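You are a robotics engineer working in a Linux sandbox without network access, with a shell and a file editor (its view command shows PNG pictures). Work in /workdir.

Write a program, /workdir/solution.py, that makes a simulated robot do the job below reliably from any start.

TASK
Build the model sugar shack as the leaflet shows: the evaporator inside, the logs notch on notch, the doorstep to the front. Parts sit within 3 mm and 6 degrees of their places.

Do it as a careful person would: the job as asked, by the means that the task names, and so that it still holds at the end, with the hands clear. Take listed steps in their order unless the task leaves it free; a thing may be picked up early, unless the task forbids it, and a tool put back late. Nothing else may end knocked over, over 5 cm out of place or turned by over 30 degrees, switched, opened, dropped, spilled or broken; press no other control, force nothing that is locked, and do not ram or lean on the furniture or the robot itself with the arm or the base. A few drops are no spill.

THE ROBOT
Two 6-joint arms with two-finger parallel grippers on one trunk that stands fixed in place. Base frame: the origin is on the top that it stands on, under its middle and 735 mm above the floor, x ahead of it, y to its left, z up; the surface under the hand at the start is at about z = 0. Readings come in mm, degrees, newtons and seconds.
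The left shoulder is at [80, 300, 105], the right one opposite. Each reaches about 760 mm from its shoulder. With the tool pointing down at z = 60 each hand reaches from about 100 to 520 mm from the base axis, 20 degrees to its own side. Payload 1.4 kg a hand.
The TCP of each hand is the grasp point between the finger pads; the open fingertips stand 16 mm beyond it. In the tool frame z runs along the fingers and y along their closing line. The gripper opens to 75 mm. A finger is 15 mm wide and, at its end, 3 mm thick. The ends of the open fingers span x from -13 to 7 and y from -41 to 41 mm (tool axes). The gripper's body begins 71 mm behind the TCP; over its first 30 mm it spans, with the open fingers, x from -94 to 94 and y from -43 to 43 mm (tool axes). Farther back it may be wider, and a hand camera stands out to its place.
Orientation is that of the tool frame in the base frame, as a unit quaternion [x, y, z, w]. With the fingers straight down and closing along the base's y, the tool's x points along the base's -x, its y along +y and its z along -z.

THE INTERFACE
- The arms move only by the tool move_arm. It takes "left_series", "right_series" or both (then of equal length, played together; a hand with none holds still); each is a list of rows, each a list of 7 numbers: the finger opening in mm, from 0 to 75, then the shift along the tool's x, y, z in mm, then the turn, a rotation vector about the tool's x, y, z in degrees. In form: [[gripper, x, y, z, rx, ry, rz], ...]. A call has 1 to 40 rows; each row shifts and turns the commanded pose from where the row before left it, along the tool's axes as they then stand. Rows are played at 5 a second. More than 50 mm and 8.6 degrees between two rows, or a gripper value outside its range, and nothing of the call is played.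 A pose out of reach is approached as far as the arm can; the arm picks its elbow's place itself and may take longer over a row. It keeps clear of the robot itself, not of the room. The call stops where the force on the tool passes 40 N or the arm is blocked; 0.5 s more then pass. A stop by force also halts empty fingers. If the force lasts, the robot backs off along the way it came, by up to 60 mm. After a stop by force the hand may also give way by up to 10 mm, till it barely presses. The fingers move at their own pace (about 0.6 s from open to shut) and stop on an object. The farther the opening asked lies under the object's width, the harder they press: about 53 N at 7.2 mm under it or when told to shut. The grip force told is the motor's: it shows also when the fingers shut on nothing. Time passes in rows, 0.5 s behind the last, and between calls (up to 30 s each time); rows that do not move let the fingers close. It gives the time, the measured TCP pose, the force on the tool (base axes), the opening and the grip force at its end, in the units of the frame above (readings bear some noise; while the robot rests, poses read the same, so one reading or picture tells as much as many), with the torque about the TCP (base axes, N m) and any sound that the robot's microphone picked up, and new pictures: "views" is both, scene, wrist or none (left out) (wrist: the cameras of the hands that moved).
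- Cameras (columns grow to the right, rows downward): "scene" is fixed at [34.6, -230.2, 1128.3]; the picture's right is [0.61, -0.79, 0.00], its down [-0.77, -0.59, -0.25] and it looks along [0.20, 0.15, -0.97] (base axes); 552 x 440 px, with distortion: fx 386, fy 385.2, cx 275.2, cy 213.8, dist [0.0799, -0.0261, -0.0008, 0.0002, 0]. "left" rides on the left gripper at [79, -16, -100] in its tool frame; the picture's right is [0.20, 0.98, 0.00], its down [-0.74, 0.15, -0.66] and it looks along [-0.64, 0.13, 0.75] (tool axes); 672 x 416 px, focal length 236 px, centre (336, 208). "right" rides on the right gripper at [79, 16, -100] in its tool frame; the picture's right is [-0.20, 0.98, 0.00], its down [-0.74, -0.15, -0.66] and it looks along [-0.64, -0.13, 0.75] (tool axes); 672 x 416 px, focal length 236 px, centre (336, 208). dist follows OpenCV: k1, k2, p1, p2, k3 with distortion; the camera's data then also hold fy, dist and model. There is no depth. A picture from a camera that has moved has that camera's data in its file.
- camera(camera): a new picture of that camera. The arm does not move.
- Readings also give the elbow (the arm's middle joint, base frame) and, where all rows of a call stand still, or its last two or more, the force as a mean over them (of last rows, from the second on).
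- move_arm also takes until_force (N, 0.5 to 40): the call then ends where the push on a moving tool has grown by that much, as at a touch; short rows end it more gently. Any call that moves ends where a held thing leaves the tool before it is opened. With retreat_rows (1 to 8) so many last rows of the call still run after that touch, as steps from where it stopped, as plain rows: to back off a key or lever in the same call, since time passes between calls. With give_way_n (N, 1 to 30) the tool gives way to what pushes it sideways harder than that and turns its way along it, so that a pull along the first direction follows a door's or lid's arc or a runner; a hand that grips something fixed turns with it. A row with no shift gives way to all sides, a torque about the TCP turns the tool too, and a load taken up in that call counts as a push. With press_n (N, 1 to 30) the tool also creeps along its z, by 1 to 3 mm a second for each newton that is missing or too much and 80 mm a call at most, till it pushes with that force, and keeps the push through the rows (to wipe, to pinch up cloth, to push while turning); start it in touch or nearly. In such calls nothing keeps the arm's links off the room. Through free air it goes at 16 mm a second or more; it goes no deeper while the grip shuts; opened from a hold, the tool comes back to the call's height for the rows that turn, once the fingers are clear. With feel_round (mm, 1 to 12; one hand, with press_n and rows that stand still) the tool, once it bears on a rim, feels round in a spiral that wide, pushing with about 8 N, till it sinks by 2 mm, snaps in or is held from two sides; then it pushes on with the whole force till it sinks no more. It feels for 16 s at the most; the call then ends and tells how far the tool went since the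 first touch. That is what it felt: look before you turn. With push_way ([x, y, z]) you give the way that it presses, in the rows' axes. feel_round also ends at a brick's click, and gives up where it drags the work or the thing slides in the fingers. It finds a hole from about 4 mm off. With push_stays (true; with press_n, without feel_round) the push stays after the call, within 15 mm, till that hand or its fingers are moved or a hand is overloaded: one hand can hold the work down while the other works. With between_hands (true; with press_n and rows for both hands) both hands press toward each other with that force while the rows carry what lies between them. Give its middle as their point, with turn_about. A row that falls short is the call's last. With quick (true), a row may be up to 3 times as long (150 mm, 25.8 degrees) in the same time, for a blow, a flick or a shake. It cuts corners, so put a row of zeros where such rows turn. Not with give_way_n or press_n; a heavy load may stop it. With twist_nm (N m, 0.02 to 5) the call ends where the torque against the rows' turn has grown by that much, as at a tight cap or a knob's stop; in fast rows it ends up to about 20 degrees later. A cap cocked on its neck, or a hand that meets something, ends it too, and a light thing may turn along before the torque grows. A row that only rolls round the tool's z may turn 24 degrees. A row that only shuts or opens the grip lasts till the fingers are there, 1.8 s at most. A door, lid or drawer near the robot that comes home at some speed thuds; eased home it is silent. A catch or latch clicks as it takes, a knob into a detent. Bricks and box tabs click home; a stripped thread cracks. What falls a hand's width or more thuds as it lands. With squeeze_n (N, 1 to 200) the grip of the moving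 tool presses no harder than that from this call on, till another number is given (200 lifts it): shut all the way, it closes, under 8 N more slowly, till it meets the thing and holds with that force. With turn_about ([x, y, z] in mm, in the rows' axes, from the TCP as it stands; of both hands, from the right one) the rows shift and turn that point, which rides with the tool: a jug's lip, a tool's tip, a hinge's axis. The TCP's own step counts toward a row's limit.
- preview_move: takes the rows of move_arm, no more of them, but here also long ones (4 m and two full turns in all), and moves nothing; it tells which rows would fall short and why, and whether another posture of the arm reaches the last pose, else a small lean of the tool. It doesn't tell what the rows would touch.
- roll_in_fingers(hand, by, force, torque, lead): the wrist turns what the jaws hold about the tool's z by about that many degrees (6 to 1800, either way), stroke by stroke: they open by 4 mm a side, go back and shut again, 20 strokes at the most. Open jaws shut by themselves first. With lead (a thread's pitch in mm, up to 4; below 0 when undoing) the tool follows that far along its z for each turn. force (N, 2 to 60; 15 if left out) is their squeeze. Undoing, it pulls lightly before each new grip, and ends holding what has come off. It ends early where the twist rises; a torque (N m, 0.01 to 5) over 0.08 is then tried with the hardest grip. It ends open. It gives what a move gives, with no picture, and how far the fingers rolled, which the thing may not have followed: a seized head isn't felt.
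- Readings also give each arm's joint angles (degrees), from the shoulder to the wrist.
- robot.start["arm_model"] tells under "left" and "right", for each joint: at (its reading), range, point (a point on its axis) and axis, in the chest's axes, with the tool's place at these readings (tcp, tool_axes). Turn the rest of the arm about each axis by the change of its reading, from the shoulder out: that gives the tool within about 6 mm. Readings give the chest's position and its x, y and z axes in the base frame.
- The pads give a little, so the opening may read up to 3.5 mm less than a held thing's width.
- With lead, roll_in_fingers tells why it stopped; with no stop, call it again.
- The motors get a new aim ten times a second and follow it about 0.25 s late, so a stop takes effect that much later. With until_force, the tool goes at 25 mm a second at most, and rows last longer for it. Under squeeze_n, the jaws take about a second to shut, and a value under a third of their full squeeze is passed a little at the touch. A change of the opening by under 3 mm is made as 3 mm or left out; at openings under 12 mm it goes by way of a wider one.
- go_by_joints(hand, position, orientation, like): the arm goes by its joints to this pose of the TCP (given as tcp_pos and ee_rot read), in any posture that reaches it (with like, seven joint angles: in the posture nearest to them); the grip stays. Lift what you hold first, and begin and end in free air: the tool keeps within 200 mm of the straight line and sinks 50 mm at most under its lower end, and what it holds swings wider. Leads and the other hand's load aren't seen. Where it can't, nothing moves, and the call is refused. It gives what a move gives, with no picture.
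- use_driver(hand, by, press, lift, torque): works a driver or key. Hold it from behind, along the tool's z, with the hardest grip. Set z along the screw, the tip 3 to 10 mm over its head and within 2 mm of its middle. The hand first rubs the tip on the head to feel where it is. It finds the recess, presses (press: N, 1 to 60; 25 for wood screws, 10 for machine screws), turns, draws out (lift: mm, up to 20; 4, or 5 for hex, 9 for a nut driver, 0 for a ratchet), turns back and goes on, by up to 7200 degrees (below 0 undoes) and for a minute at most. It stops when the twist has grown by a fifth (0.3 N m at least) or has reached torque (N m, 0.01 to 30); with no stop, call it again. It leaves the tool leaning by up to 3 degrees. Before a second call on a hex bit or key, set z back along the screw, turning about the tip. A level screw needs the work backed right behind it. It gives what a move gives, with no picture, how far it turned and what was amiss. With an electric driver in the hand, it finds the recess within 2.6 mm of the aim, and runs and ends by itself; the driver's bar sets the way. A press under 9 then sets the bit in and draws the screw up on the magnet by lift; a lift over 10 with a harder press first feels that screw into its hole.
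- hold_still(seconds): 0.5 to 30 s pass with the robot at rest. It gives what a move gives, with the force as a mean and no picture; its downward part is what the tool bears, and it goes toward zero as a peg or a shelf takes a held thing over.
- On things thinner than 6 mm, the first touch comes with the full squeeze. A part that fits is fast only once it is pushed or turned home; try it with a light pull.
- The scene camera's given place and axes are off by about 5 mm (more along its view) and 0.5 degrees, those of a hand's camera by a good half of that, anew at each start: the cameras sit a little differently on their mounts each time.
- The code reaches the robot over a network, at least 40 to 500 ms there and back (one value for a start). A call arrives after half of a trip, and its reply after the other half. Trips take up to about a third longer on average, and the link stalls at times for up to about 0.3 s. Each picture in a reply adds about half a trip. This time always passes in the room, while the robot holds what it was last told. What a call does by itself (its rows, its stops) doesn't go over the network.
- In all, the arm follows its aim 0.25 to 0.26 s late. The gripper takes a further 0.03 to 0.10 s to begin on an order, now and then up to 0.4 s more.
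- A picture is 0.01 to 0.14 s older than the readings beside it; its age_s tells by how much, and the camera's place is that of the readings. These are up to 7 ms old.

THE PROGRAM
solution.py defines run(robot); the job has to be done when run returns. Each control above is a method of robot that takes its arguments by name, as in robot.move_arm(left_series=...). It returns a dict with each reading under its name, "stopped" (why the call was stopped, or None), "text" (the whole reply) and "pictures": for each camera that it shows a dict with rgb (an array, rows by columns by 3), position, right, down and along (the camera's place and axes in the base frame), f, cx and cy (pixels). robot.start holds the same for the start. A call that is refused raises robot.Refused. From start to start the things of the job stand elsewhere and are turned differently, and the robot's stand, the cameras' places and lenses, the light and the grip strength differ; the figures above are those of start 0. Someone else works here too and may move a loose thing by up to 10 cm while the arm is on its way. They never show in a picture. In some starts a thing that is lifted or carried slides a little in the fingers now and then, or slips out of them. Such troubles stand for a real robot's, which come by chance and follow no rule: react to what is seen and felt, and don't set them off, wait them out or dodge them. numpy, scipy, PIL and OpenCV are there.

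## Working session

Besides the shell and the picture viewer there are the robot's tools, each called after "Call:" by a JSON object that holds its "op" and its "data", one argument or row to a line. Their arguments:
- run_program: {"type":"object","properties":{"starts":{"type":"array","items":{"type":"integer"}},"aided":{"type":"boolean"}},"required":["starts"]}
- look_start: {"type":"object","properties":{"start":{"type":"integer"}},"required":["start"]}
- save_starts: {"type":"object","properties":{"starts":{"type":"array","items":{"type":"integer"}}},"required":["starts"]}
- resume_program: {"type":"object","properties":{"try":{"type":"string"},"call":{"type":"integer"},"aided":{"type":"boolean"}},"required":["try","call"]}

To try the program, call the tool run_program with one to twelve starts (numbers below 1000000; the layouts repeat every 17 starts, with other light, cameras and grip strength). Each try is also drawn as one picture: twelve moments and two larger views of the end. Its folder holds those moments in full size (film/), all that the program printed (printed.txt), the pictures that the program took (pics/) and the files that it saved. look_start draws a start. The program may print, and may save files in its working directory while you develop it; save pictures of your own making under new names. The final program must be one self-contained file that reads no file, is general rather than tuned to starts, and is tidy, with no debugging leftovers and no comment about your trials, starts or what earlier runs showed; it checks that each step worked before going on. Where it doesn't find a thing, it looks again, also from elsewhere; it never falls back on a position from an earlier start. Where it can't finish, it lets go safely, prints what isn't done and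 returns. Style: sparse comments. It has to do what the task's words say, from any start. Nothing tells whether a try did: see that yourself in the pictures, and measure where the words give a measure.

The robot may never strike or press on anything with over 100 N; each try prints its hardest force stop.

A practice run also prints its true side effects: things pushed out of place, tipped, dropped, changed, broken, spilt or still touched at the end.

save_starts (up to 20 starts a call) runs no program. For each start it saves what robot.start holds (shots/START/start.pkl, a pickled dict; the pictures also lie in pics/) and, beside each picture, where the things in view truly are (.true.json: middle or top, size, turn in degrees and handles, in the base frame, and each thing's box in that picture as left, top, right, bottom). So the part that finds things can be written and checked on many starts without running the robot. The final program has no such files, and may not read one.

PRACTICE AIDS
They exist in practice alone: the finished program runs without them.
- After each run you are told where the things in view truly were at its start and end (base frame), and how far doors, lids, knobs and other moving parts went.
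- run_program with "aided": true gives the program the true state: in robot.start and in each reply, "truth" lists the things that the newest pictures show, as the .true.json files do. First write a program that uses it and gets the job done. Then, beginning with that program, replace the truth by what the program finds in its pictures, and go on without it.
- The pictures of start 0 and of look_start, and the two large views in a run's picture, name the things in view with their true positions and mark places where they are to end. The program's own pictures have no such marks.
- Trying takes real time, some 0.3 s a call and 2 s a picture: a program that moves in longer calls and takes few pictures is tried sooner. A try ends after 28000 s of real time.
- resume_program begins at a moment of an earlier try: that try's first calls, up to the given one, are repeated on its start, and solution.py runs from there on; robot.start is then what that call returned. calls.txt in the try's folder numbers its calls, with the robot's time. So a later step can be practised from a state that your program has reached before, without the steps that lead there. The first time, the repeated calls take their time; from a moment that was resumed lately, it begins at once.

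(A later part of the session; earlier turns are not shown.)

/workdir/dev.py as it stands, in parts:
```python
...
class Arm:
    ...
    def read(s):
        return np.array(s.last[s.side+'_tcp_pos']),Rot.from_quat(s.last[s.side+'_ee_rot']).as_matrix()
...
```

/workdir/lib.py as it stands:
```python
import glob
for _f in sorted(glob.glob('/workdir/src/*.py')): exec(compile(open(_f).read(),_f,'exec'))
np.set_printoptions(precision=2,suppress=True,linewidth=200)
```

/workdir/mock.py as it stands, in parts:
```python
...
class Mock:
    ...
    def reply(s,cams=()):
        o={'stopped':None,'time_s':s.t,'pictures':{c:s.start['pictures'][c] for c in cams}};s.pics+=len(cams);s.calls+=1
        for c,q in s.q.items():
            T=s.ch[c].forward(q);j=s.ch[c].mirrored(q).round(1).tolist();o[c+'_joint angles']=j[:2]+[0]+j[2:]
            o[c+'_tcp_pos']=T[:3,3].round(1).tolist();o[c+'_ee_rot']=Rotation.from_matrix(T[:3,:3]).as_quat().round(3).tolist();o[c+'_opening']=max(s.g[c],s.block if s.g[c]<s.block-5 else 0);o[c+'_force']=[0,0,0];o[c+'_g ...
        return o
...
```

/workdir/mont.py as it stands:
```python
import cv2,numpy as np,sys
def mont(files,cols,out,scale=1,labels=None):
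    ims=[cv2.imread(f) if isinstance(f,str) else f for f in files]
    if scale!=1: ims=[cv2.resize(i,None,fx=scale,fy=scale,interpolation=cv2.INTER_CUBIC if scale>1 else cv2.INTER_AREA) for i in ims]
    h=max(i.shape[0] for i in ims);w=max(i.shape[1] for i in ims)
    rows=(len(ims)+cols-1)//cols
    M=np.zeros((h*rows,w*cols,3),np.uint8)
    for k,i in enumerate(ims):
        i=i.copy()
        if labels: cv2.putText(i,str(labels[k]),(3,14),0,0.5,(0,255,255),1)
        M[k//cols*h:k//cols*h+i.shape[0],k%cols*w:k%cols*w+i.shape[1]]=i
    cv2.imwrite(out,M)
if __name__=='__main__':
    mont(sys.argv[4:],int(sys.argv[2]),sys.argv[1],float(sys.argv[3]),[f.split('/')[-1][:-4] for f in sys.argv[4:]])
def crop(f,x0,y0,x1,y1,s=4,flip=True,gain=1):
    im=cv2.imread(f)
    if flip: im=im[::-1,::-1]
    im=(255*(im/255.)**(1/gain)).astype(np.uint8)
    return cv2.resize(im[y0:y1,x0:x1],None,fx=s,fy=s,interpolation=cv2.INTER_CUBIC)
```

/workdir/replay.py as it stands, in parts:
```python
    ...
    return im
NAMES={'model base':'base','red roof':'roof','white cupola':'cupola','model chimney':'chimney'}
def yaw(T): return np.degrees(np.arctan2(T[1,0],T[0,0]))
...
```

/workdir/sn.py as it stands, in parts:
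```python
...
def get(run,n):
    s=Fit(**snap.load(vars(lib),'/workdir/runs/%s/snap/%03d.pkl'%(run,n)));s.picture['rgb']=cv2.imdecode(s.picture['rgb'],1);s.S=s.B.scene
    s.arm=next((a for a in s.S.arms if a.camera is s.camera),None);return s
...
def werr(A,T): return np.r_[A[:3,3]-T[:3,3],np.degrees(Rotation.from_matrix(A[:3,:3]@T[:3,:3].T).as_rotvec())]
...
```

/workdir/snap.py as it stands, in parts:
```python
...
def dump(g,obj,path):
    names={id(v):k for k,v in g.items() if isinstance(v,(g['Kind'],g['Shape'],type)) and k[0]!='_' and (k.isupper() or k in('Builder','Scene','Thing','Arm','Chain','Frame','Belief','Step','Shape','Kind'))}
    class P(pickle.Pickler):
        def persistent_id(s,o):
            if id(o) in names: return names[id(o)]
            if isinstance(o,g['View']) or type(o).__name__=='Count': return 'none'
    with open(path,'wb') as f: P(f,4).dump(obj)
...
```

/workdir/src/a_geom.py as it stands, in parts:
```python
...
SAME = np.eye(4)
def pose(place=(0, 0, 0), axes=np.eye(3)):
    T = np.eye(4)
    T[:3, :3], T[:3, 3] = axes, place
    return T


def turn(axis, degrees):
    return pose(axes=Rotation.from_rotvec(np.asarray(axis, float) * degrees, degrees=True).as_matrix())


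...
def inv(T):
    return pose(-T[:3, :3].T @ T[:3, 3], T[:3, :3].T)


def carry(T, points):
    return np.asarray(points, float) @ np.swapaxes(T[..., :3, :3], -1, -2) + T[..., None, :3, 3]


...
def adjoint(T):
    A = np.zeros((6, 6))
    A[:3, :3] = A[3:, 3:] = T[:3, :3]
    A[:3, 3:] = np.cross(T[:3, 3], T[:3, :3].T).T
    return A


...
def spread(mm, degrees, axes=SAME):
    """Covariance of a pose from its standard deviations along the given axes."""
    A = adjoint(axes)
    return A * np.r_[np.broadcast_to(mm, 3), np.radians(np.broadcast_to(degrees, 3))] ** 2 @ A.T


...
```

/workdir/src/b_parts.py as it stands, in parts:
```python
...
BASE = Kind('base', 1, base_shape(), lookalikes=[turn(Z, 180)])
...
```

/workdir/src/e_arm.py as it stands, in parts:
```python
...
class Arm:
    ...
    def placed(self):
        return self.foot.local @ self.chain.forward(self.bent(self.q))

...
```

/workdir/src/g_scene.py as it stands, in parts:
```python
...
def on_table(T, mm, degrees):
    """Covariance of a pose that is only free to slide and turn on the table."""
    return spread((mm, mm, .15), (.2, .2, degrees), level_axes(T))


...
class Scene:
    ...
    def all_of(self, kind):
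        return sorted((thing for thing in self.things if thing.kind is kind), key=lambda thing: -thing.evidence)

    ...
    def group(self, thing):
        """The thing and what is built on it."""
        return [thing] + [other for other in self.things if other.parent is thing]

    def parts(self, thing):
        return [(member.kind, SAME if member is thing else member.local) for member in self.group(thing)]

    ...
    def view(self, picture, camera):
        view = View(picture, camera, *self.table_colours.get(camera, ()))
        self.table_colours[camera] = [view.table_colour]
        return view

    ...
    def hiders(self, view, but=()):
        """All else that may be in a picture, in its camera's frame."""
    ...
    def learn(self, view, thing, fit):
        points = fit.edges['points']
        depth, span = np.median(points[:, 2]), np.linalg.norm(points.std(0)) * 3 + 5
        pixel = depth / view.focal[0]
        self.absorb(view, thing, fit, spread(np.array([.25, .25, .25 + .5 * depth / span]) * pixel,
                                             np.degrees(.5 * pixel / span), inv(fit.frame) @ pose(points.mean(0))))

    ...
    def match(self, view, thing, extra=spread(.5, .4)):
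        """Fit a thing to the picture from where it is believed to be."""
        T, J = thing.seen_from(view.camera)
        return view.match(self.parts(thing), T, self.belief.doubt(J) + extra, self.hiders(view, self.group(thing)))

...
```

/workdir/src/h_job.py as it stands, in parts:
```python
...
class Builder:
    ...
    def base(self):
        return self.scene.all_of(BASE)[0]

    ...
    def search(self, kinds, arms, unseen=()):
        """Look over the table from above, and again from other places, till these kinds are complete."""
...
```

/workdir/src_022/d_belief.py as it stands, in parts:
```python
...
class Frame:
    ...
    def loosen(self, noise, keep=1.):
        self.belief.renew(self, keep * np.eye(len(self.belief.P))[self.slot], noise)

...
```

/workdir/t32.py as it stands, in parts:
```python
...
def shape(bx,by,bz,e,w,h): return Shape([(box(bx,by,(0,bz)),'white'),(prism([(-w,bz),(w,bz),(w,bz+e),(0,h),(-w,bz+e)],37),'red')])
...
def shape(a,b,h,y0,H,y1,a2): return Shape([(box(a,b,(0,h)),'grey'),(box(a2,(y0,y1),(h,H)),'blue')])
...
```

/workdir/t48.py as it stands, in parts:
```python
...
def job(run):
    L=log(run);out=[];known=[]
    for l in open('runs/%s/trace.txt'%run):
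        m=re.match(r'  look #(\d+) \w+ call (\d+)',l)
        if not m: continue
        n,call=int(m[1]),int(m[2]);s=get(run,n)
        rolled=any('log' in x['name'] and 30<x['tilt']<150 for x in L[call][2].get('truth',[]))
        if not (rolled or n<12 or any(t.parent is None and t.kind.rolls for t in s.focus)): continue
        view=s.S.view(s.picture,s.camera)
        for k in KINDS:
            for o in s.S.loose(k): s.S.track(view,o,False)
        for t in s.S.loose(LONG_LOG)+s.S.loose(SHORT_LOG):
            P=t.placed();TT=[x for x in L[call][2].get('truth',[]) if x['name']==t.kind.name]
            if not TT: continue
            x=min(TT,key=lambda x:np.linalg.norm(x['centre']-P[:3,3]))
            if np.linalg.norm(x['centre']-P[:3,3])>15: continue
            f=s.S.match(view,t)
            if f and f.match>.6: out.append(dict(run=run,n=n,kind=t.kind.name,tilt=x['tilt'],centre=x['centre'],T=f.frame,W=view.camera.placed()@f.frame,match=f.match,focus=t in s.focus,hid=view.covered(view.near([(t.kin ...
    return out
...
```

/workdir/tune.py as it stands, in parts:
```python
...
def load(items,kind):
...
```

```bash
cd /workdir && cat > t56.py <<'E'
import re,glob,sys,numpy as np,collections
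V=lambda s:[np.array(x.split(),float) for x in re.findall(r'\[([-\d. e]+)\]',s)]
R=collections.defaultdict(list)
for d in sorted(sum([glob.glob('runs/%s*'%a) for a in sys.argv[1:]],[])):
    if '023_start14' in d: continue
    for l in open(d+'/trace.txt'):
        w=l.split()
        if l.startswith('STEP'): step=int(w[1]);name=w[2]
        if l.startswith('  felt'): felt=float(w[1])
        if 'LOWER' in l: low=V(l)
        if 'held truth' in l:
            m=re.search(r' %d:(\S+)'%step,l);t=m and m[1]
            R[name].append((d[14:],felt,low[0][2],low[1][0],t,low[0][:2],low[1][1:]))
for k,v in R.items():
    a=np.array([x[1:4] for x in v]);print(k,len(v),'felt',np.percentile(a[:,0],[0,10,50,90,100]).round(1),'above',np.percentile(a[:,1],[0,10,50,90,100]).round(1),'tool dz',np.percentile(a[:,2],[0,10,50,90,100]).round(1))
    for x in v:
        if x[2]>2.0 or k=='roof': print('    ',*x)
E
python3 t56.py 023
```

```text
door 11 felt [-1.5 -1.3 -0.8 -0.3  0.8] above [-1.2 -1.2 -0.9 -0.3  0.8] tool dz [-1.3 -1.3 -0.9 -0.3  0.8]
evaporator 11 felt [-1.3 -1.  -0.3  0.4  0.4] above [-1.3 -1.  -0.6  0.2  0.3] tool dz [-1.4 -1.  -0.6  0.1  0.2]
short 66 felt [-2.1 -1.4 -0.5  0.4  2.1] above [-1.9 -1.2 -0.6  0.2  2. ] tool dz [-2.  -1.3 -0.7  0.2  1.6]
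     12 2.1 2.02 1.56 1,0,4/t4 [ 1.3  -0.48] [-0.09 -0.43 -0.  ]
long 68 felt [-1.5 -0.9 -0.3  0.2  1.9] above [-1.2 -0.9 -0.4  0.6  3.3] tool dz [-1.3 -1.  -0.5  0.2  3. ]
     10 0.1 2.44 -0.2 0,0,1/t3 [-0.97 -0.01] [ 0.49 -1.42  0.32]
     3 1.9 3.31 3.01 1,-2,4/t1 [ 1.18 -1.03] [-0.18 -0.29 -0.04]
gable 26 felt [-1.1 -0.8 -0.3  2.8  3.9] above [-0.9 -0.6 -0.2  3.4  4.2] tool dz [-0.9 -0.8 -0.2  3.1  3.9]
     0 2.9 4.24 3.93 -1,0,4 [-0.75  0.19] [ 0.28 -0.21  0.04]
     0 3.9 4.24 3.7 0,1,4 [-0.09 -0.08] [ 0.5  -0.22 -0.03]
     0 2.6 3.38 2.88 1,1,4 [0.15 1.06] [ 0.46 -0.29  0.11]
     10 3.3 3.41 3.35 1,1,4/t1 [-1.28 -0.22] [ 0.09 -0.14 -0.04]
roof 46 felt [ 0.1  1.2  3.   7.2 10.9] above [ 1.2  1.7  3.3  7.2 12.6] tool dz [ 0.8  1.2  2.9  6.4 11.7]
     0 0.1 1.98 1.77 0,1,1 [-1.29 -0.04] [0.06 0.12 0.04]
     10 1.3 1.82 1.62 -1,1,1 [-0.35  0.05] [ 0.02 -0.14  0.08]
     11 1.2 1.32 0.96 -1,-1,1 [-0.46 -0.45] [ 0.08  0.27 -0.06]
     12 9.0 9.75 9.17 0,1,8/t1 [-0.15 -0.33] [ 0.23 -0.27 -0.06]
     12 8.4 8.1 7.1 -1,3,6/t1 [1.41 0.71] [ 0.19 -0.68  0.12]
     12 6.2 6.29 5.11 -2,4,4 [2.09 0.73] [-0.79 -0.23  0.14]
     12 1.9 2.85 2.49 -1,0,1 [-0.75  0.09] [ 0.18 -0.12 -0.04]
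     12 2.4 2.15 1.84 -1,1,1 [ 0.71 -0.5 ] [ 0.1  -0.17 -0.08]
     15 3.0 3.13 3.06 0,-1,1/t1 [-1.33  0.82] [-0.05 -0.03  0.15]
     15 2.6 3.2 2.64 0,-1,1/t1 [-1.16  0.13] [-0.2  -0.28 -0.04]
     15 3.2 3.88 3.56 -2,-2,2/t1 [-0.42  0.48] [-0.22 -0.05  0.14]
     15 2.9 3.49 3.07 0,-2,1/t1 [-0.43 -0.42] [-0.13 -0.22 -0.04]
     15 3.9 4.26 3.8 -1,-3,2/t1 [-0.95 -0.38] [-0.33 -0.1   0.18]
     15 3.3 4.1 3.63 -1,-3,1/t1 [0.17 1.07] [-0.19 -0.22  0.08]
     15 2.9 4.26 3.86 -1,-3,1/t1 [-0.48  0.15] [-0.11 -0.22  0.08]
     15 4.0 4.22 3.98 0,-4,1/t1 [-0.68  0.78] [-0.1  -0.12 -0.02]
     15 4.6 4.72 4.33 -2,-4,1/t1 [-0.7  0.4] [-0.15 -0.18 -0.06]
     15 4.3 4.62 3.96 -1,-3,1/t1 [-0.18 -0.39] [-0.18 -0.35 -0.  ]
     15 4.3 4.9 4.65 -1,-4,2/t1 [-1.2  -0.28] [-0.17 -0.06  0.11]
     15 3.7 4.76 4.28 -1,-4,1/t1 [0.17 1.11] [-0.19 -0.23  0.08]
     15 1.1 1.25 0.78 -2,-3,1 [ 0.66 -0.82] [-0.11 -0.26 -0.13]
     16 2.0 2.79 2.37 0,0,1/t1 [-0.3 -0.5] [-0.24 -0.08 -0.19]
     16 1.6 2.51 2.23 0,0,1/t1 [-0.18 -0.44] [-0.17 -0.05 -0.12]
     16 1.3 1.7 1.59 1,1,1 [-0.07 -0.29] [-0.08  0.01 -0.05]
     3 0.6 1.47 1.21 -1,-1,1/t1 [-0.25 -0.42] [-0.11  0.11  0.04]
     4 2.2 2.97 2.37 1,2,1 [-0.12  0.28] [ 0.31 -0.34  0.01]
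     4 3.0 3.94 3.19 1,2,1 [-0.26  0.29] [ 0.44 -0.28 -0.01]
     4 10.9 12.62 11.72 0,1,7 [-0.92 -0.12] [-0.01  0.55 -0.23]
     4 6.2 6.02 5.72 -1,1,1 [-0.93  0.03] [ 0.18 -0.07  0.  ]
     4 5.0 5.44 4.94 0,1,1 [-0.35 -0.74] [ 0.29 -0.17 -0.  ]
     4 5.5 5.2 4.48 0,1,1 [-0.99  0.9 ] [ 0.43 -0.18  0.07]
     4 4.9 4.92 4.28 0,1,1 [-0.59  0.4 ] [ 0.38 -0.35  0.2 ]
     4 4.1 3.46 2.73 2,1,1 [-0.11  0.27] [ 0.43 -0.41  0.18]
     4 9.0 10.21 9.85 2,1,7/t1 [-0.06 -0.1 ] [ 0.21 -0.06 -0.26]
     4 5.2 4.03 3.27 0,1,1 [-0.03  0.33] [ 0.45 -0.38  0.16]
     4 8.3 8.12 7.78 -2,2,6/t1 [-1.36 -2.79] [-0.21  0.1  -0.06]
     4 3.7 1.3 1.07 2,2,1 [0.18 1.28] [ 0.14 -0.11  0.24]
     5 1.1 1.72 1.18 1,-1,1 [-1.13 -1.53] [-0.35  0.09  0.06]
     6 1.9 2.65 2.42 1,0,1 [-0.35  0.02] [0.16 0.05 0.05]
     6 2.5 2.5 2.04 1,1,1 [-0.01  0.01] [ 0.18 -0.21  0.12]
     6 2.3 2.26 1.67 2,1,1 [-0.66  0.16] [ 0.19 -0.32  0.15]
     6 1.7 2.33 1.81 1,1,1 [0.73 0.02] [ 0.25 -0.19 -0.07]
     6 2.5 2.31 1.65 2,2,1 [-0.04 -1.1 ] [ 0.2  -0.37  0.07]
     6 1.6 1.69 0.8 1,2,1 [0.12 0.62] [ 0.33 -0.43  0.12]
     8 2.1 2.31 2.25 3,1,1 [-1.41 -0.31] [0.04 0.01 0.08]
     8 2.5 2.01 1.67 2,0,1 [-1.2  -0.62] [ 0.17 -0.12 -0.05]
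cupola 11 felt [-1.  -1.  -0.4 -0.2  0.3] above [-0.5 -0.5 -0.3 -0.   0.3] tool dz [-0.6 -0.6 -0.3 -0.1  0.2]
barrel 13 felt [-3.1 -2.1 -1.   1.5  2.5] above [-3.1 -2.6 -1.3  2.3  2.6] tool dz [-3.1 -2.7 -1.5  2.2  2.5]
     3 2.5 2.64 2.54 None [ 1.13 -0.51] [ 0.13 -0.33 -0.08]
     3 1.5 2.34 2.26 None [0.22 0.11] [ 0.08 -0.26 -0.03]
     3 1.5 2.09 2.08 None [ 0.37 -0.37] [ 0.04 -0.05  0.08]
chimney 19 felt [-1.8 -1.   0.3  7.6  9.3] above [-2.1 -0.9  0.6  8.1  9.3] tool dz [-2.2 -0.9  0.6  7.9  9.2]
     15 9.1 9.3 9.15 None [ 0.36 -1.05] [-0.51 -0.19  0.03]
     15 9.3 7.82 7.6 None [0.68 0.83] [ 0.82 -0.21  0.1 ]
     15 6.0 6.49 6.42 None [0.18 0.91] [-0.25 -0.12  0.12]
     15 7.2 8.07 7.95 None [-0.07 -0.66] [-0.42 -0.1   0.04]
     15 7.2 8.06 7.91 None [ 0.87 -1.11] [-0.47 -0.28  0.02]
     15 7.0 8.06 7.93 None [ 0.15 -0.  ] [-0.43  0.02  0.15]
     15 7.1 7.8 7.67 None [ 0.09 -0.89] [-0.39 -0.04  0.07]
     15 5.6 5.81 5.67 None [-0.37  0.99] [-0.31  0.38  0.23]
```

```bash
cd /workdir && awk '/^STEP 16/{f=1} /^STEP 17/{f=0} f' runs/023_start4/trace.txt | grep -v nudge | awk '/held fit/{if(h++)next} !/held fit/{h=0} {print}' | cut -c1-200 | head -90
```

```text
STEP 16 roof t1065 call 814
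 PLAN roof right cost 0.4 at [ 448. -303.   -0.] grasp [-1.  0. 63.] w 22 22.0 tilt 10 spot None cpu 0.0
  travel right t1074 1 to [ 447. -302.   92.] q [  2.  26.  79.  74.  79. -86.] err [ 0.72 -0.11  0.33]
  grip 42.0 -> 41.8 0.0
  look #136 right call 818 shift [-1.32  0.73 -0.68 -0.21 -0.13  0.33] roo0.90 cup0.94 chi0.92 + [] - [] ? []
  grip 12 -> 21.2 54.5
       held fit m0.96 n232 px0.00 tool-axes shift [ 0.89 -0.38 -0.59  0.44  0.13 -0.36] belief shift [ 0.69 -0.42 -0.39  0.4   0.15 -0.3 ]
  look #137 right call 829 shift [ 0.2  -0.35 -0.15 -0.01  0.02 -0.01] cup0.99 roo0.96 + [] - [] ? []
 PUT call 829
  travel right t1093 4 to [248. -71. 162.] q [-50.   7.  88.  76.  90.  -2.] err [-0.08 -0.25 -0.09]
       held fit m0.93 n232 px0.26 tool-axes shift [ 0.1   0.14 -0.19 -0.05  0.06  0.  ] belief shift [0. 0. 0. 0. 0. 0.]
  look #138 right call 832 shift [ 0.88  0.53  0.21 -0.19  0.34 -0.43] lea0.83 bas0.90 gab0.92 + [] - [] ? []
       base shift rel tool [ 0.06  0.02 -0.23  0.19 -0.34  0.42]
       held fit m0.93 n233 px0.26 tool-axes shift [ 0.14  0.15 -0.18 -0.05  0.09  0.02] belief shift [0. 0. 0. 0. 0. 0.]
  look #139 right call 834 shift [-1.13  0.49  0.92  0.07 -0.36 -0.  ] lea0.84 bas0.86 gab0.79 + [] - [] ? []
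       base shift rel tool [ 0.17 -0.68 -0.9  -0.07  0.36  0.  ]
  felt 2.2 err [ 0.52  0.1   1.76  0.25 -0.21 -0.22]
       held fit m0.91 n232 px0.29 tool-axes shift [ 0.17  0.19 -0.18 -0.05  0.1   0.04] belief shift [0. 0. 0. 0. 0. 0.]
  look #140 right call 851 shift [-0.61  0.19  0.61  0.05 -0.14  0.23] lea0.90 bas0.87 + [] - [] ? []
       base shift rel tool [ 0.28 -0.32 -0.6  -0.06  0.14 -0.23]
  LOWER False err [-0.12  0.28  2.97] [ 2.37  0.31 -0.34  0.01]
  held truth [245.0, -76.0] 46.0 16:1,2,1
       held fit m0.91 n232 px0.30 tool-axes shift [ 0.15  0.21 -0.17 -0.06  0.09  0.01] belief shift [0. 0. 0. 0. 0. 0.]
  look #141 right call 853 shift [-0.42  0.25  0.29  0.08  0.02  0.06] lea0.87 bas0.90 + [] - [] ? []
       base shift rel tool [ 0.5  -0.46 -0.29 -0.08 -0.02 -0.06]
  felt 3.0 err [-0.45  0.39  2.26  0.43 -0.37  0.05]
       held fit m0.94 n231 px0.38 tool-axes shift [ 0.19  0.25 -0.17 -0.01  0.11  0.08] belief shift [0. 0. 0. 0. 0. 0.]
  look #142 right call 869 shift [ 0.2  -0.1   0.94  0.01  0.09 -0.06] lea0.86 bas0.85 + [] - [] ? []
       base shift rel tool [ 0.06  0.08 -0.94 -0.01 -0.09  0.06]
  LOWER False err [-0.26  0.29  3.94] [ 3.19  0.44 -0.28 -0.01]
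  held truth [245.0, -76.0] 46.0 16:1,2,1
       held fit m0.90 n232 px0.38 tool-axes shift [ 0.19  0.26 -0.18 -0.08  0.13  0.06] belief shift [0. 0. 0. 0. 0. 0.]
  look #143 right call 871 shift [-0.23  0.3   0.85 -0.07  0.04  0.11] lea0.94 bas0.93 + [] - [] ? []
       base shift rel tool [ 0.35 -0.11 -0.85  0.07 -0.04 -0.11]
  felt 10.9 err [-0.91 -0.44 10.47  0.27 -0.02 -0.08]
       held fit m0.91 n233 px0.46 tool-axes shift [ 0.32  0.29 -0.2  -0.11  0.26  0.13] belief shift [ 0.4   0.22 -0.23 -0.11  0.36  0.1 ]
  look #144 right call 883 shift [ 0.09  0.29  1.08 -0.12  0.22 -0.07] lea0.92 bas0.90 gab0.90 roo0.91 + [] - [] ? []
       base shift rel tool [ 0.52  0.02 -1.1   0.12 -0.22  0.08]
  LOWER False err [-0.92 -0.12 12.62] [11.72 -0.01  0.55 -0.23]
  held truth [245.0, -76.0] 46.0 16:0,1,7
       held fit m0.93 n233 px0.13 tool-axes shift [ 0.09  0.1  -0.08 -0.07  0.07  0.  ] belief shift [0. 0. 0. 0. 0. 0.]
  look #145 right call 885 shift [ 0.37  0.19  0.2  -0.05  0.25 -0.09] bas0.89 + [] - [] ? []
       base shift rel tool [ 0.31 -0.05 -0.21  0.05 -0.25  0.09]
  felt 6.2 err [-0.8   0.23  5.89  0.19  0.05  0.01]
       held fit m0.92 n232 px0.20 tool-axes shift [ 0.11  0.16 -0.1   0.04  0.06  0.05] belief shift [0. 0. 0. 0. 0. 0.]
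  look #146 right call 897 shift [-0.12 -0.2  -0.17 -0.02 -0.12 -0.01] lea0.84 bas0.93 + [] - [] ? []
       base shift rel tool [-0.18  0.23  0.17  0.02  0.12  0.01]
  LOWER False err [-0.93  0.03  6.02] [ 5.72  0.18 -0.07  0.  ]
  held truth [245.0, -76.0] 46.0 16:-1,1,1
       held fit m0.91 n233 px0.16 tool-axes shift [ 0.13  0.16 -0.1  -0.07  0.1   0.01] belief shift [0. 0. 0. 0. 0. 0.]
  look #147 right call 899 shift [-0.11  0.63  0.64  0.01 -0.09  0.05] lea0.86 bas0.88 + [] - [] ? []
       base shift rel tool [-0.12 -0.66 -0.64 -0.01  0.09 -0.05]
  felt 5.0 err [-0.96  0.04  4.66  0.23 -0.03 -0.01]
       held fit m0.91 n234 px0.29 tool-axes shift [ 0.29  0.19 -0.19 -0.09  0.26  0.07] belief shift [0. 0. 0. 0. 0. 0.]
  look #148 right call 913 shift [ 0.62 -0.78  0.28  0.07 -0.14  0.01] lea0.82 bas0.85 + [] - [] ? []
       base shift rel tool [-0.95  0.61 -0.28 -0.07  0.13 -0.01]
  LOWER False err [-0.35 -0.74  5.44] [ 4.94  0.29 -0.17 -0.  ]
  held truth [245.0, -76.0] 46.0 16:0,1,1
       held fit m0.90 n231 px0.29 tool-axes shift [ 0.31  0.19 -0.15 -0.09  0.26  0.06] belief shift [0. 0. 0. 0. 0. 0.]
  look #149 right call 915 shift [ 0.76  0.91  0.68  0.11 -0.03 -0.09] lea0.89 bas0.84 + [] - [] ? []
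       base shift rel tool [-0.82 -1.21 -0.68 -0.11  0.03  0.09]
  felt 5.5 err [-0.23  0.11  4.98  0.31 -0.19 -0.11]
       held fit m0.94 n234 px0.32 tool-axes shift [ 0.32  0.22 -0.18 -0.1   0.29  0.08] belief shift [0. 0. 0. 0. 0. 0.]
  look #150 right call 930 shift [-0.74  0.78 -0.5   0.12  0.01  0.18] lea0.81 bas0.82 + [] - [] ? []
       base shift rel tool [ 0.78 -1.09  0.51 -0.12 -0.01 -0.18]
  LOWER False err [-0.99  0.9   5.2 ] [ 4.48  0.43 -0.18  0.07]
  held truth [245.0, -76.0] 46.0 16:0,1,1
 TROUBLE the roof does not go into its place call 932
STEP 16 roof t1190 call 932
 PUT call 932
  travel right t1192 1 to [250. -71. 162.] q [-49.   6.  90.  74.  90.  -2.] err [ 0.91 -0.29 -0.21]
       held fit m0.90 n234 px0.34 tool-axes shift [ 0.3   0.2  -0.18 -0.1   0.28  0.13] belief shift [0. 0. 0. 0. 0. 0.]
  look #151 right call 935 shift [ 0.89 -0.86 -0.94 -0.11  0.3  -0.1 ] lea0.95 bas0.82 gab0.84 + [] - [] ? []
       base shift rel tool [-0.08  1.17  0.92  0.11 -0.3   0.1 ]
       held fit m0.89 n234 px0.33 tool-axes shift [ 0.32  0.22 -0.19 -0.09  0.3   0.09] belief shift [0. 0. 0. 0. 0. 0.]
  look #152 right call 938 shift [-0.38 -0.04  0.93  0.02 -0.33 -0.04] lea0.86 bas0.73 gab0.80 + [] - [] ? []
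       base shift rel tool [-0.51 -0.02 -0.92 -0.02  0.33  0.04]
  felt 4.9 err [-0.37  0.58  4.43  0.26 -0.23  0.13]
       held fit m0.93 n233 px0.35 tool-axes shift [ 0.36  0.22 -0.2  -0.15  0.31  0.09] belief shift [0. 0. 0. 0. 0. 0.]
  look #153 right call 951 shift [-0.2  -0.18 -0.16  0.12 -0.13  0.08] lea0.80 bas0.77 + [] - [] ? []
       base shift rel tool [-0.1  -0.12  0.17 -0.12  0.12 -0.08]
  LOWER False err [-0.59  0.4   4.92] [ 4.28  0.38 -0.35  0.2 ]
  held truth [245.0, -76.0] 46.0 16:0,1,1
       held fit m0.92 n232 px0.36 tool-axes shift [ 0.39  0.22 -0.17 -0.15  0.35  0.08] belief shift [0. 0. 0. 0. 0. 0.]
  look #154 right call 953 shift [-0.2   0.14 -0.85  0.04 -0.12  0.1 ] lea0.90 bas0.84 + [] - [] ? []
       base shift rel tool [-0.08 -0.25  0.86 -0.04  0.12 -0.1 ]
  felt 4.1 err [-0.03  0.5   3.53  0.36 -0.26  0.03]
       held fit m0.88 n234 px0.37 tool-axes shift [ 0.36  0.24 -0.18 -0.09  0.32  0.11] belief shift [0. 0. 0. 0. 0. 0.]
  look #155 right call 965 shift [-0.07 -0.23 -0.8   0.06 -0.15  0.15] lea0.89 bas0.74 + [] - [] ? []
       base shift rel tool [-0.29  0.08  0.81 -0.06  0.15 -0.15]
```

```bash
cd /workdir && python3 mont.py view/a.png 2 1 runs/023_start4/ov/138.jpg runs/023_start4/ov/146.jpg runs/023_start15/ov/121.jpg runs/023_start15/ov/129.jpg
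```

```text
(no output)
```

View /workdir/view/a.png

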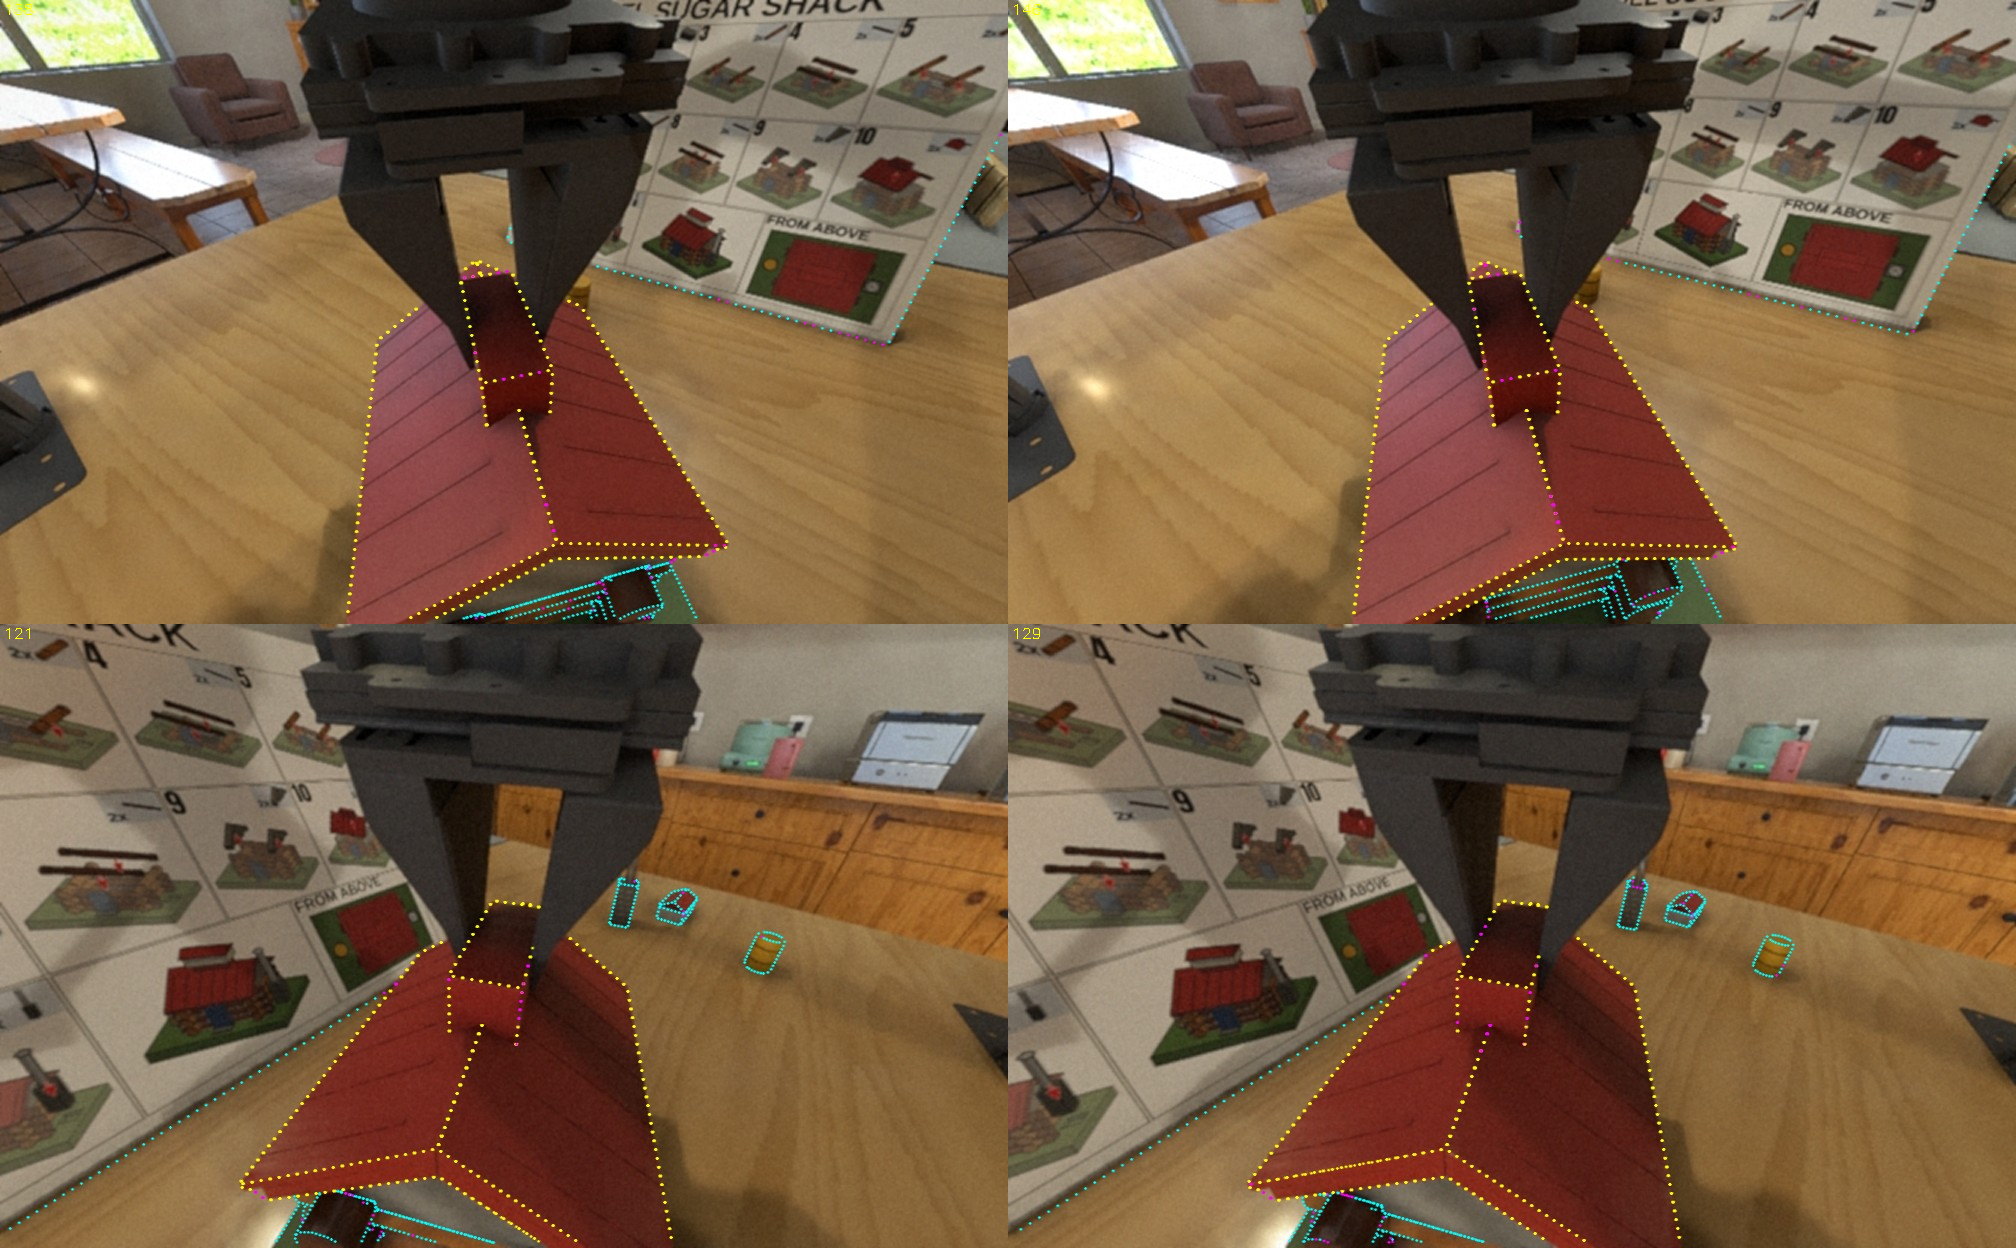

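```bash
cd /workdir && cat > t57.py <<'E'
from sn import *
import sys,glob,pickle,copy,time
def true_offsets(s,TB):
    T=s.arm.reply.get('truth') or []
    for t in T:
        if t['name']=='model base': TB[:]=[t]
    if not TB: return {}
    b=s.B.base.placed();yaw=np.degrees(np.arctan2(b[1,0],b[0,0]));y=TB[0]['yaw'];y+=180*round((yaw-y)/180)
    F=pose((*TB[0]['centre'][:2],0))@turn(Z,y);out={}
    for i,st in enumerate(s.B.steps):
        if st.thing and st.thing.parent is s.B.base:
            c=st.kind.shape.corners;c=carry(st.seat,(c.min(0)+c.max(0))/2)[0]
            D=[carry(inv(F),t['centre'])[0]-c for t in T if st.kind.name in t['name']]
            D=[d for d in D if np.linalg.norm(d)<8.5]
            if D: out[i]=min(D,key=np.linalg.norm)
    return out
def measure(s,mode):
    S=s.S;base=s.B.base;view=S.view(s.picture,s.camera);G=S.group(base)
    for t in S.things:
        if t.parent is None and t is not base:
            f=S.match(view,t)
            if f and f.match>.8: S.learn(view,t,f)
    g=S.match(view,base)
    if g is None or g.match<.66: return {}
    for m in G[1:]: m.loosen(on_table(m.placed(),1.5,1))
    def alone(m,prior):
        L=SAME if m is base else m.local
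        H=[(k.shape,g.frame@T) for (k,T),o in zip(S.parts(base),G) if o is not m]+S.hiders(view,G)
        return view.match([(m.kind,SAME)],g.frame@L,prior,H)
    F={m:alone(m,spread(.8,.4) if m is base else on_table(m.placed(),1,1)+spread(.3,.3)) for m in G[:1]+G[-4:]}
    if mode=='old': S.learn(view,base,g)
    else:
        if F[base] is None or F[base].match<.6: return {}
        S.learn(view,base,F[base])
    out={}
    for i,st in enumerate(s.B.steps):
        f=F.get(st.thing)
        if f and f.match>.7 and f.count>40: S.learn(view,st.thing,f)
    for i,st in enumerate(s.B.steps):
        f=F.get(st.thing)
        if f and f.match>.7 and f.count>40:
            A=adjoint(pose(axes=st.thing.local[:3,:3]));k=st.thing.slot
            out[i]=(werr(st.thing.local,st.thing.seat),np.sqrt(np.diag(A@S.belief.P[np.ix_(k,k)]@A.T))[:3],f.match,f.count,F[base] and (F[base].match,F[base].count))
    return out
def job(run):
    R=[];TB=[]
    for f in sorted(glob.glob('runs/%s/snap/*.pkl'%run)):
        n=int(f[-7:-4]);s=get(run,n)
        if s.arm is None or not s.S.all_of(BASE): continue
        T=true_offsets(s,TB)
        if not T or not s.focus or len(s.S.group(s.B.base))<4: continue
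        bel={i:werr(st.thing.local,st.thing.seat) for i,st in enumerate(s.B.steps) if i in T}
        held=s.arm.held and s.arm.held.kind.name
        if held and n%3: continue
        old=measure(s,'old');new=measure(get(run,n),'new')
        R+=[(run,n,held,i,T[i],bel[i],old[i],new[i],s.B.steps[i].seat[:2,3]) for i in T if i in old and i in new]
    return R
if __name__=='__main__':
    from multiprocessing import Pool
    runs=['023_start%d'%k for k in (0,3,4,5,6,8,10,11,12,15,16)]
    R=sum(Pool(2).map(job,runs,1),[]);pickle.dump(R,open('acc.pkl','wb'));print(len(R))
E
time python3 t57.py
```

```text
477
real	4m18.071s
user	7m12.486s
sys	0m2.247s
```

```bash
cd /workdir && cat > t58.py <<'E'
import pickle,numpy as np,collections
np.set_printoptions(precision=2,suppress=True,linewidth=200)
R=pickle.load(open('acc.pkl','rb'))
for name,get in (('zero',lambda r:np.zeros(2)),('belief',lambda r:r[5][:2]),('old',lambda r:r[6][0][:2]),('new',lambda r:r[7][0][:2])):
    E=collections.defaultdict(list);M=[]
    for run in sorted({r[0] for r in R}):
        rs=[r for r in R if r[0]==run]
        e=np.array([get(r)-r[4][:2] for r in rs]);p=np.array([r[8] for r in rs]);lowp=np.array([r[3]<10 for r in rs])
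        A=np.zeros((len(rs),2,3));A[:,0,0]=A[:,1,1]=1;A[:,0,2]=-p[:,1]*.0175;A[:,1,2]=p[:,0]*.0175
        x=np.linalg.lstsq(A[lowp].reshape(-1,3),e[lowp].ravel(),rcond=None)[0];M.append(x);x=x.clip(-.5,.5)
        for r,v in zip(rs,e-A@x): E[(min(r[3]//4,4),bool(r[2]))].append(v)
    print(name,'nuisance rms',np.sqrt((np.array(M)**2).mean(0)))
    for k in sorted(E): v=np.array(E[k]);print('   ',k,len(v),'mean',v.mean(0),'rms',np.sqrt((v**2).mean(0)),'max',abs(v).max(0))
print(np.percentile([r[7][1][:2] for r in R],[10,50,90],axis=0),np.percentile([r[7][4] for r in R],[5,10,50,90],axis=0))
E
python3 t58.py
```

```text
zero nuisance rms [0.59 0.45 0.37]
    (0, False) 52 mean [ 0.04 -0.09] rms [0.46 0.38] max [1.06 0.81]
    (0, True) 57 mean [ 0.01 -0.11] rms [0.53 0.42] max [1.1  1.22]
    (1, False) 116 mean [ 0.1  -0.07] rms [0.58 0.41] max [1.39 1.04]
    (1, True) 88 mean [ 0.07 -0.06] rms [0.56 0.45] max [1.39 1.04]
    (2, False) 70 mean [0.04 0.  ] rms [0.62 0.62] max [1.52 1.96]
    (2, True) 54 mean [0.03 0.04] rms [0.58 0.56] max [1.52 1.96]
    (3, False) 27 mean [-0.08  0.02] rms [0.67 0.7 ] max [1.45 1.64]
    (3, True) 13 mean [-0.23 -0.08] rms [0.72 0.46] max [1.45 1.12]
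belief nuisance rms [0.42 0.42 0.33]
    (0, False) 52 mean [ 0.   -0.01] rms [0.35 0.29] max [1.21 0.9 ]
    (0, True) 57 mean [-0.06 -0.02] rms [0.45 0.34] max [1.2  1.09]
    (1, False) 116 mean [ 0.03 -0.02] rms [0.48 0.4 ] max [1.27 1.11]
    (1, True) 88 mean [0.03 0.01] rms [0.41 0.38] max [1.01 0.88]
    (2, False) 70 mean [-0.04 -0.03] rms [0.58 0.53] max [1.66 1.79]
    (2, True) 54 mean [-0.09 -0.07] rms [0.48 0.44] max [1.02 1.14]
    (3, False) 27 mean [-0.14  0.07] rms [0.68 0.72] max [1.41 1.75]
    (3, True) 13 mean [-0.35 -0.04] rms [0.76 0.38] max [1.04 0.8 ]
old nuisance rms [0.43 0.4  0.33]
    (0, False) 52 mean [0. 0.] rms [0.52 0.33] max [1.87 0.84]
    (0, True) 57 mean [-0.03 -0.1 ] rms [0.43 0.32] max [1.23 0.8 ]
    (1, False) 116 mean [0.02 0.  ] rms [0.53 0.35] max [1.22 0.94]
    (1, True) 88 mean [ 0.03 -0.01] rms [0.51 0.41] max [1.11 1.01]
    (2, False) 70 mean [-0.06 -0.01] rms [0.57 0.45] max [1.65 1.37]
    (2, True) 54 mean [-0.05 -0.09] rms [0.5  0.39] max [1.49 1.23]
    (3, False) 27 mean [-0.03  0.06] rms [0.76 0.48] max [1.49 1.13]
    (3, True) 13 mean [0.07 0.09] rms [0.82 0.31] max [1.45 0.47]
new nuisance rms [0.39 0.37 0.34]
    (0, False) 52 mean [ 0.01 -0.01] rms [0.51 0.35] max [1.85 1.14]
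    (0, True) 57 mean [-0.   -0.09] rms [0.41 0.3 ] max [1.22 0.79]
    (1, False) 116 mean [0.02 0.  ] rms [0.49 0.32] max [1.25 0.92]
    (1, True) 88 mean [ 0.01 -0.01] rms [0.51 0.37] max [1.47 0.99]
    (2, False) 70 mean [-0.07 -0.01] rms [0.58 0.43] max [1.66 1.13]
    (2, True) 54 mean [-0.03 -0.04] rms [0.47 0.36] max [1.56 1.33]
    (3, False) 27 mean [0.05 0.02] rms [0.72 0.43] max [1.69 0.96]
    (3, True) 13 mean [0.12 0.09] rms [0.93 0.31] max [1.64 0.73]
[[0.28 0.26]
 [0.4  0.38]
 [0.75 0.66]] [[  0.76 118.91]
 [  0.81 133.61]
 [  0.93 184.48]
 [  0.97 252.23]]
```

```bash
cd /workdir && cat > t59.py <<'E'
from sn import *
from t57 import true_offsets
import sys,re
for k in sys.argv[1:]:
    run='023_start'+k;L=open('runs/%s/trace.txt'%run).read();L=L[L.index('STEP 16'):L.index('STEP 17')]
    ns=[int(x) for x in re.findall(r'look #(\d+)',L)];TB=[];print(run)
    true_offsets(get(run,ns[0]-1),TB)
    for n in [ns[0]-1]+ns:
        s=get(run,n);T=s.arm.reply['truth'];true_offsets(s,TB)
        b=s.B.base.placed();yaw=np.degrees(np.arctan2(b[1,0],b[0,0]));y=TB[0]['yaw'];y+=180*round((yaw-y)/180)
        F=pose((*TB[0]['centre'][:2],0))@turn(Z,y)
        print(n,[(t['name'][:5],(carry(inv(F),t['centre'])[0]-(4,0,0)).round(1).tolist(),(t['yaw']-y+90)%180-90,t['tilt']) for t in T if t['name'] in('gable','red roof') and t['centre'][2]>90])
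E
python3 t59.py 12 4
```

```text
023_start12
116 [('gable', [56.0, 0.0, 100.0], 0.0, 0), ('gable', [-53.0, 1.0, 100.0], 0.0, 0)]
117 [('gable', [56.0, 0.0, 100.0], 0.0, 0), ('gable', [-53.0, 1.0, 100.0], 0.0, 0)]
118 [('gable', [56.0, 0.0, 100.0], 0.0, 0), ('gable', [-53.0, 1.0, 100.0], 0.0, 0)]
119 [('gable', [56.0, 0.0, 100.0], 0.0, 0), ('gable', [-53.0, 1.0, 100.0], 0.0, 0), ('red r', [2.0, 0.0, 125.0], 0.0, 1)]
120 [('gable', [56.0, 0.0, 100.0], 0.0, 0), ('gable', [-53.0, 1.0, 100.0], 0.0, 0), ('red r', [1.0, 0.0, 121.0], 0.0, 1)]
121 [('gable', [56.0, 1.0, 100.0], 0.0, 1), ('gable', [-53.0, 1.0, 100.0], 0.0, 0), ('red r', [0.0, 1.0, 119.0], 0.0, 1)]
122 [('gable', [55.0, 1.0, 100.0], 0.0, 0), ('gable', [-53.0, 1.0, 100.0], 0.0, 0), ('red r', [1.0, 0.0, 119.0], 0.0, 1)]
123 [('gable', [54.0, -1.0, 100.0], 0.0, 0), ('gable', [-53.0, 1.0, 100.0], 0.0, 0), ('red r', [-1.0, 3.0, 117.0], 0.0, 1)]
124 [('gable', [54.0, -1.0, 100.0], -1.0, 0), ('gable', [-53.0, 1.0, 100.0], 0.0, 0), ('red r', [1.0, 0.0, 120.0], 0.0, 1)]
125 [('gable', [54.0, -1.0, 100.0], 0.0, 0), ('gable', [-53.0, 1.0, 100.0], 0.0, 0), ('red r', [-2.0, 4.0, 115.0], 0.0, 0)]
126 [('gable', [54.0, -1.0, 100.0], 0.0, 0), ('gable', [-53.0, 1.0, 100.0], 0.0, 0), ('red r', [0.0, 0.0, 125.0], 0.0, 0)]
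127 [('gable', [54.0, 0.0, 100.0], 0.0, 0), ('gable', [-53.0, 1.0, 100.0], 0.0, 0), ('red r', [-1.0, 0.0, 112.0], 0.0, 0)]
128 [('gable', [54.0, 0.0, 100.0], 0.0, 0), ('gable', [-53.0, 0.0, 100.0], 0.0, 0), ('red r', [0.0, -1.0, 117.0], 0.0, 2)]
129 [('gable', [54.0, 1.0, 100.0], 0.0, 0), ('gable', [-53.0, 1.0, 100.0], 0.0, 0), ('red r', [-1.0, 1.0, 112.0], 0.0, 0)]
130 [('gable', [54.0, 1.0, 100.0], 0.0, 0), ('gable', [-54.0, 1.0, 100.0], 0.0, 0), ('red r', [-1.0, 1.0, 111.0], 0.0, 0)]
023_start4
135 [('gable', [-53.5, 0.9, 100.0], 0.0, 0), ('gable', [54.7, 1.1, 100.0], 0.0, 0)]
136 [('gable', [-53.5, 0.9, 100.0], 0.0, 0), ('gable', [54.7, 1.1, 100.0], 0.0, 0)]
137 [('gable', [-53.5, 0.9, 100.0], 0.0, 0), ('gable', [54.7, 1.1, 100.0], 0.0, 0)]
138 [('gable', [-53.5, 0.9, 100.0], 0.0, 0), ('gable', [54.7, 1.1, 100.0], 0.0, 0), ('red r', [1.0, 2.0, 133.0], 0.0, 0)]
139 [('gable', [-53.5, 0.9, 100.0], 0.0, 0), ('gable', [54.7, 1.1, 100.0], 0.0, 0), ('red r', [0.3, 1.3, 124.0], 0.0, 0)]
140 [('gable', [-54.2, 1.6, 100.0], 0.0, 0), ('gable', [54.0, 1.8, 100.0], 0.0, 0), ('red r', [1.0, 2.0, 112.0], 0.0, 0)]
141 [('gable', [-54.2, 1.6, 100.0], 0.0, 0), ('gable', [54.0, 1.8, 100.0], 0.0, 0), ('red r', [-0.4, 2.1, 119.0], 0.0, 1)]
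142 [('gable', [-54.2, 1.6, 100.0], 0.0, 0), ('gable', [53.3, 1.1, 100.0], 0.0, 0), ('red r', [1.0, 2.0, 112.0], 0.0, 0)]
143 [('gable', [-54.2, 1.6, 100.0], 0.0, 0), ('gable', [53.3, 1.1, 100.0], 0.0, 0), ('red r', [0.3, 1.3, 119.0], 0.0, 1)]
144 [('gable', [-55.6, 1.6, 100.0], 0.0, 1), ('gable', [52.6, 1.8, 100.0], 0.0, 0), ('red r', [0.3, 1.3, 118.0], 0.0, 0)]
145 [('gable', [-54.9, 0.9, 100.0], 1.0, 0), ('gable', [52.6, 1.8, 100.0], 0.0, 0), ('red r', [0.3, 1.3, 118.0], 0.0, 0)]
146 [('gable', [-54.9, 0.9, 100.0], 1.0, 0), ('gable', [52.6, 1.8, 100.0], 0.0, 0), ('red r', [-1.1, 1.4, 112.0], 0.0, 0)]
147 [('gable', [-54.9, 0.9, 100.0], 0.0, 0), ('gable', [51.9, 1.1, 100.0], 0.0, 0), ('red r', [-1.9, 0.7, 118.0], 0.0, 1)]
148 [('gable', [-54.9, 0.9, 100.0], 0.0, 0), ('gable', [51.9, 1.1, 100.0], 0.0, 0), ('red r', [0.3, 1.3, 112.0], 0.0, 0)]
149 [('gable', [-54.9, 0.9, 100.0], 0.0, 0), ('gable', [51.9, 1.1, 100.0], 0.0, 0), ('red r', [0.3, 1.3, 118.0], 0.0, 1)]
150 [('gable', [-54.9, 0.9, 100.0], 0.0, 0), ('gable', [51.9, 1.1, 100.0], 0.0, 0), ('red r', [0.3, 1.3, 112.0], 0.0, 0)]
151 [('gable', [-54.9, 0.9, 100.0], 0.0, 0), ('gable', [51.9, 1.1, 100.0], 0.0, 0), ('red r', [0.9, -0.8, 128.0], 0.0, 1)]
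152 [('gable', [-54.9, 0.9, 100.0], 0.0, 0), ('gable', [51.9, 1.1, 100.0], 0.0, 0), ('red r', [0.3, 1.3, 120.0], 0.0, 1)]
153 [('gable', [-54.2, 1.6, 100.0], 0.0, 0), ('gable', [52.6, 1.8, 100.0], 0.0, 0), ('red r', [0.3, 1.3, 112.0], 0.0, 0)]
154 [('gable', [-54.9, 0.9, 100.0], 0.0, 0), ('gable', [52.6, 1.8, 100.0], 0.0, 0), ('red r', [-1.1, 1.4, 117.0], 0.0, 2)]
155 [('gable', [-54.2, 1.6, 100.0], 0.0, 0), ('gable', [52.6, 1.8, 100.0], 0.0, 0), ('red r', [1.7, 1.3, 112.0], 0.0, 0)]
156 [('gable', [-54.2, 1.6, 100.0], 0.0, 0), ('gable', [53.3, 1.1, 100.0], 0.0, 0), ('red r', [-0.4, 2.1, 119.0], 0.0, 2)]
157 [('gable', [-54.9, 0.9, 100.0], 0.0, 1), ('gable', [52.6, 1.8, 100.0], 0.0, 0), ('red r', [1.7, 1.3, 118.0], 0.0, 1)]
158 [('gable', [-54.9, 0.9, 100.0], 0.0, 0), ('gable', [52.6, 1.8, 100.0], 0.0, 0), ('red r', [0.3, 1.3, 118.0], 0.0, 2)]
159 [('gable', [-54.2, 1.6, 100.0], 0.0, 0), ('gable', [54.0, 1.8, 100.0], 0.0, 0), ('red r', [0.3, 1.3, 112.0], 0.0, 0)]
160 [('gable', [-54.2, 1.6, 100.0], 0.0, 0), ('gable', [53.3, 1.1, 100.0], 0.0, 0), ('red r', [-1.1, 1.4, 116.0], 0.0, 2)]
161 [('gable', [-55.6, 1.6, 100.0], 0.0, 5), ('gable', [52.6, 1.8, 100.0], 0.0, 0), ('red r', [-1.8, 2.1, 117.0], 0.0, 1)]
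162 [('gable', [-54.2, 1.6, 100.0], 0.0, 0), ('gable', [52.6, 1.8, 100.0], 0.0, 0), ('red r', [-0.4, 2.1, 118.0], 0.0, 2)]
163 [('gable', [-53.5, 2.3, 100.0], 0.0, 0), ('gable', [54.0, 1.8, 100.0], 0.0, 0), ('red r', [2.4, 2.0, 112.0], 0.0, 0)]
164 [('gable', [-52.8, 1.6, 100.0], 0.0, 0), ('gable', [54.0, 1.8, 100.0], 0.0, 0), ('red r', [2.4, 2.0, 111.0], 0.0, 0)]
```

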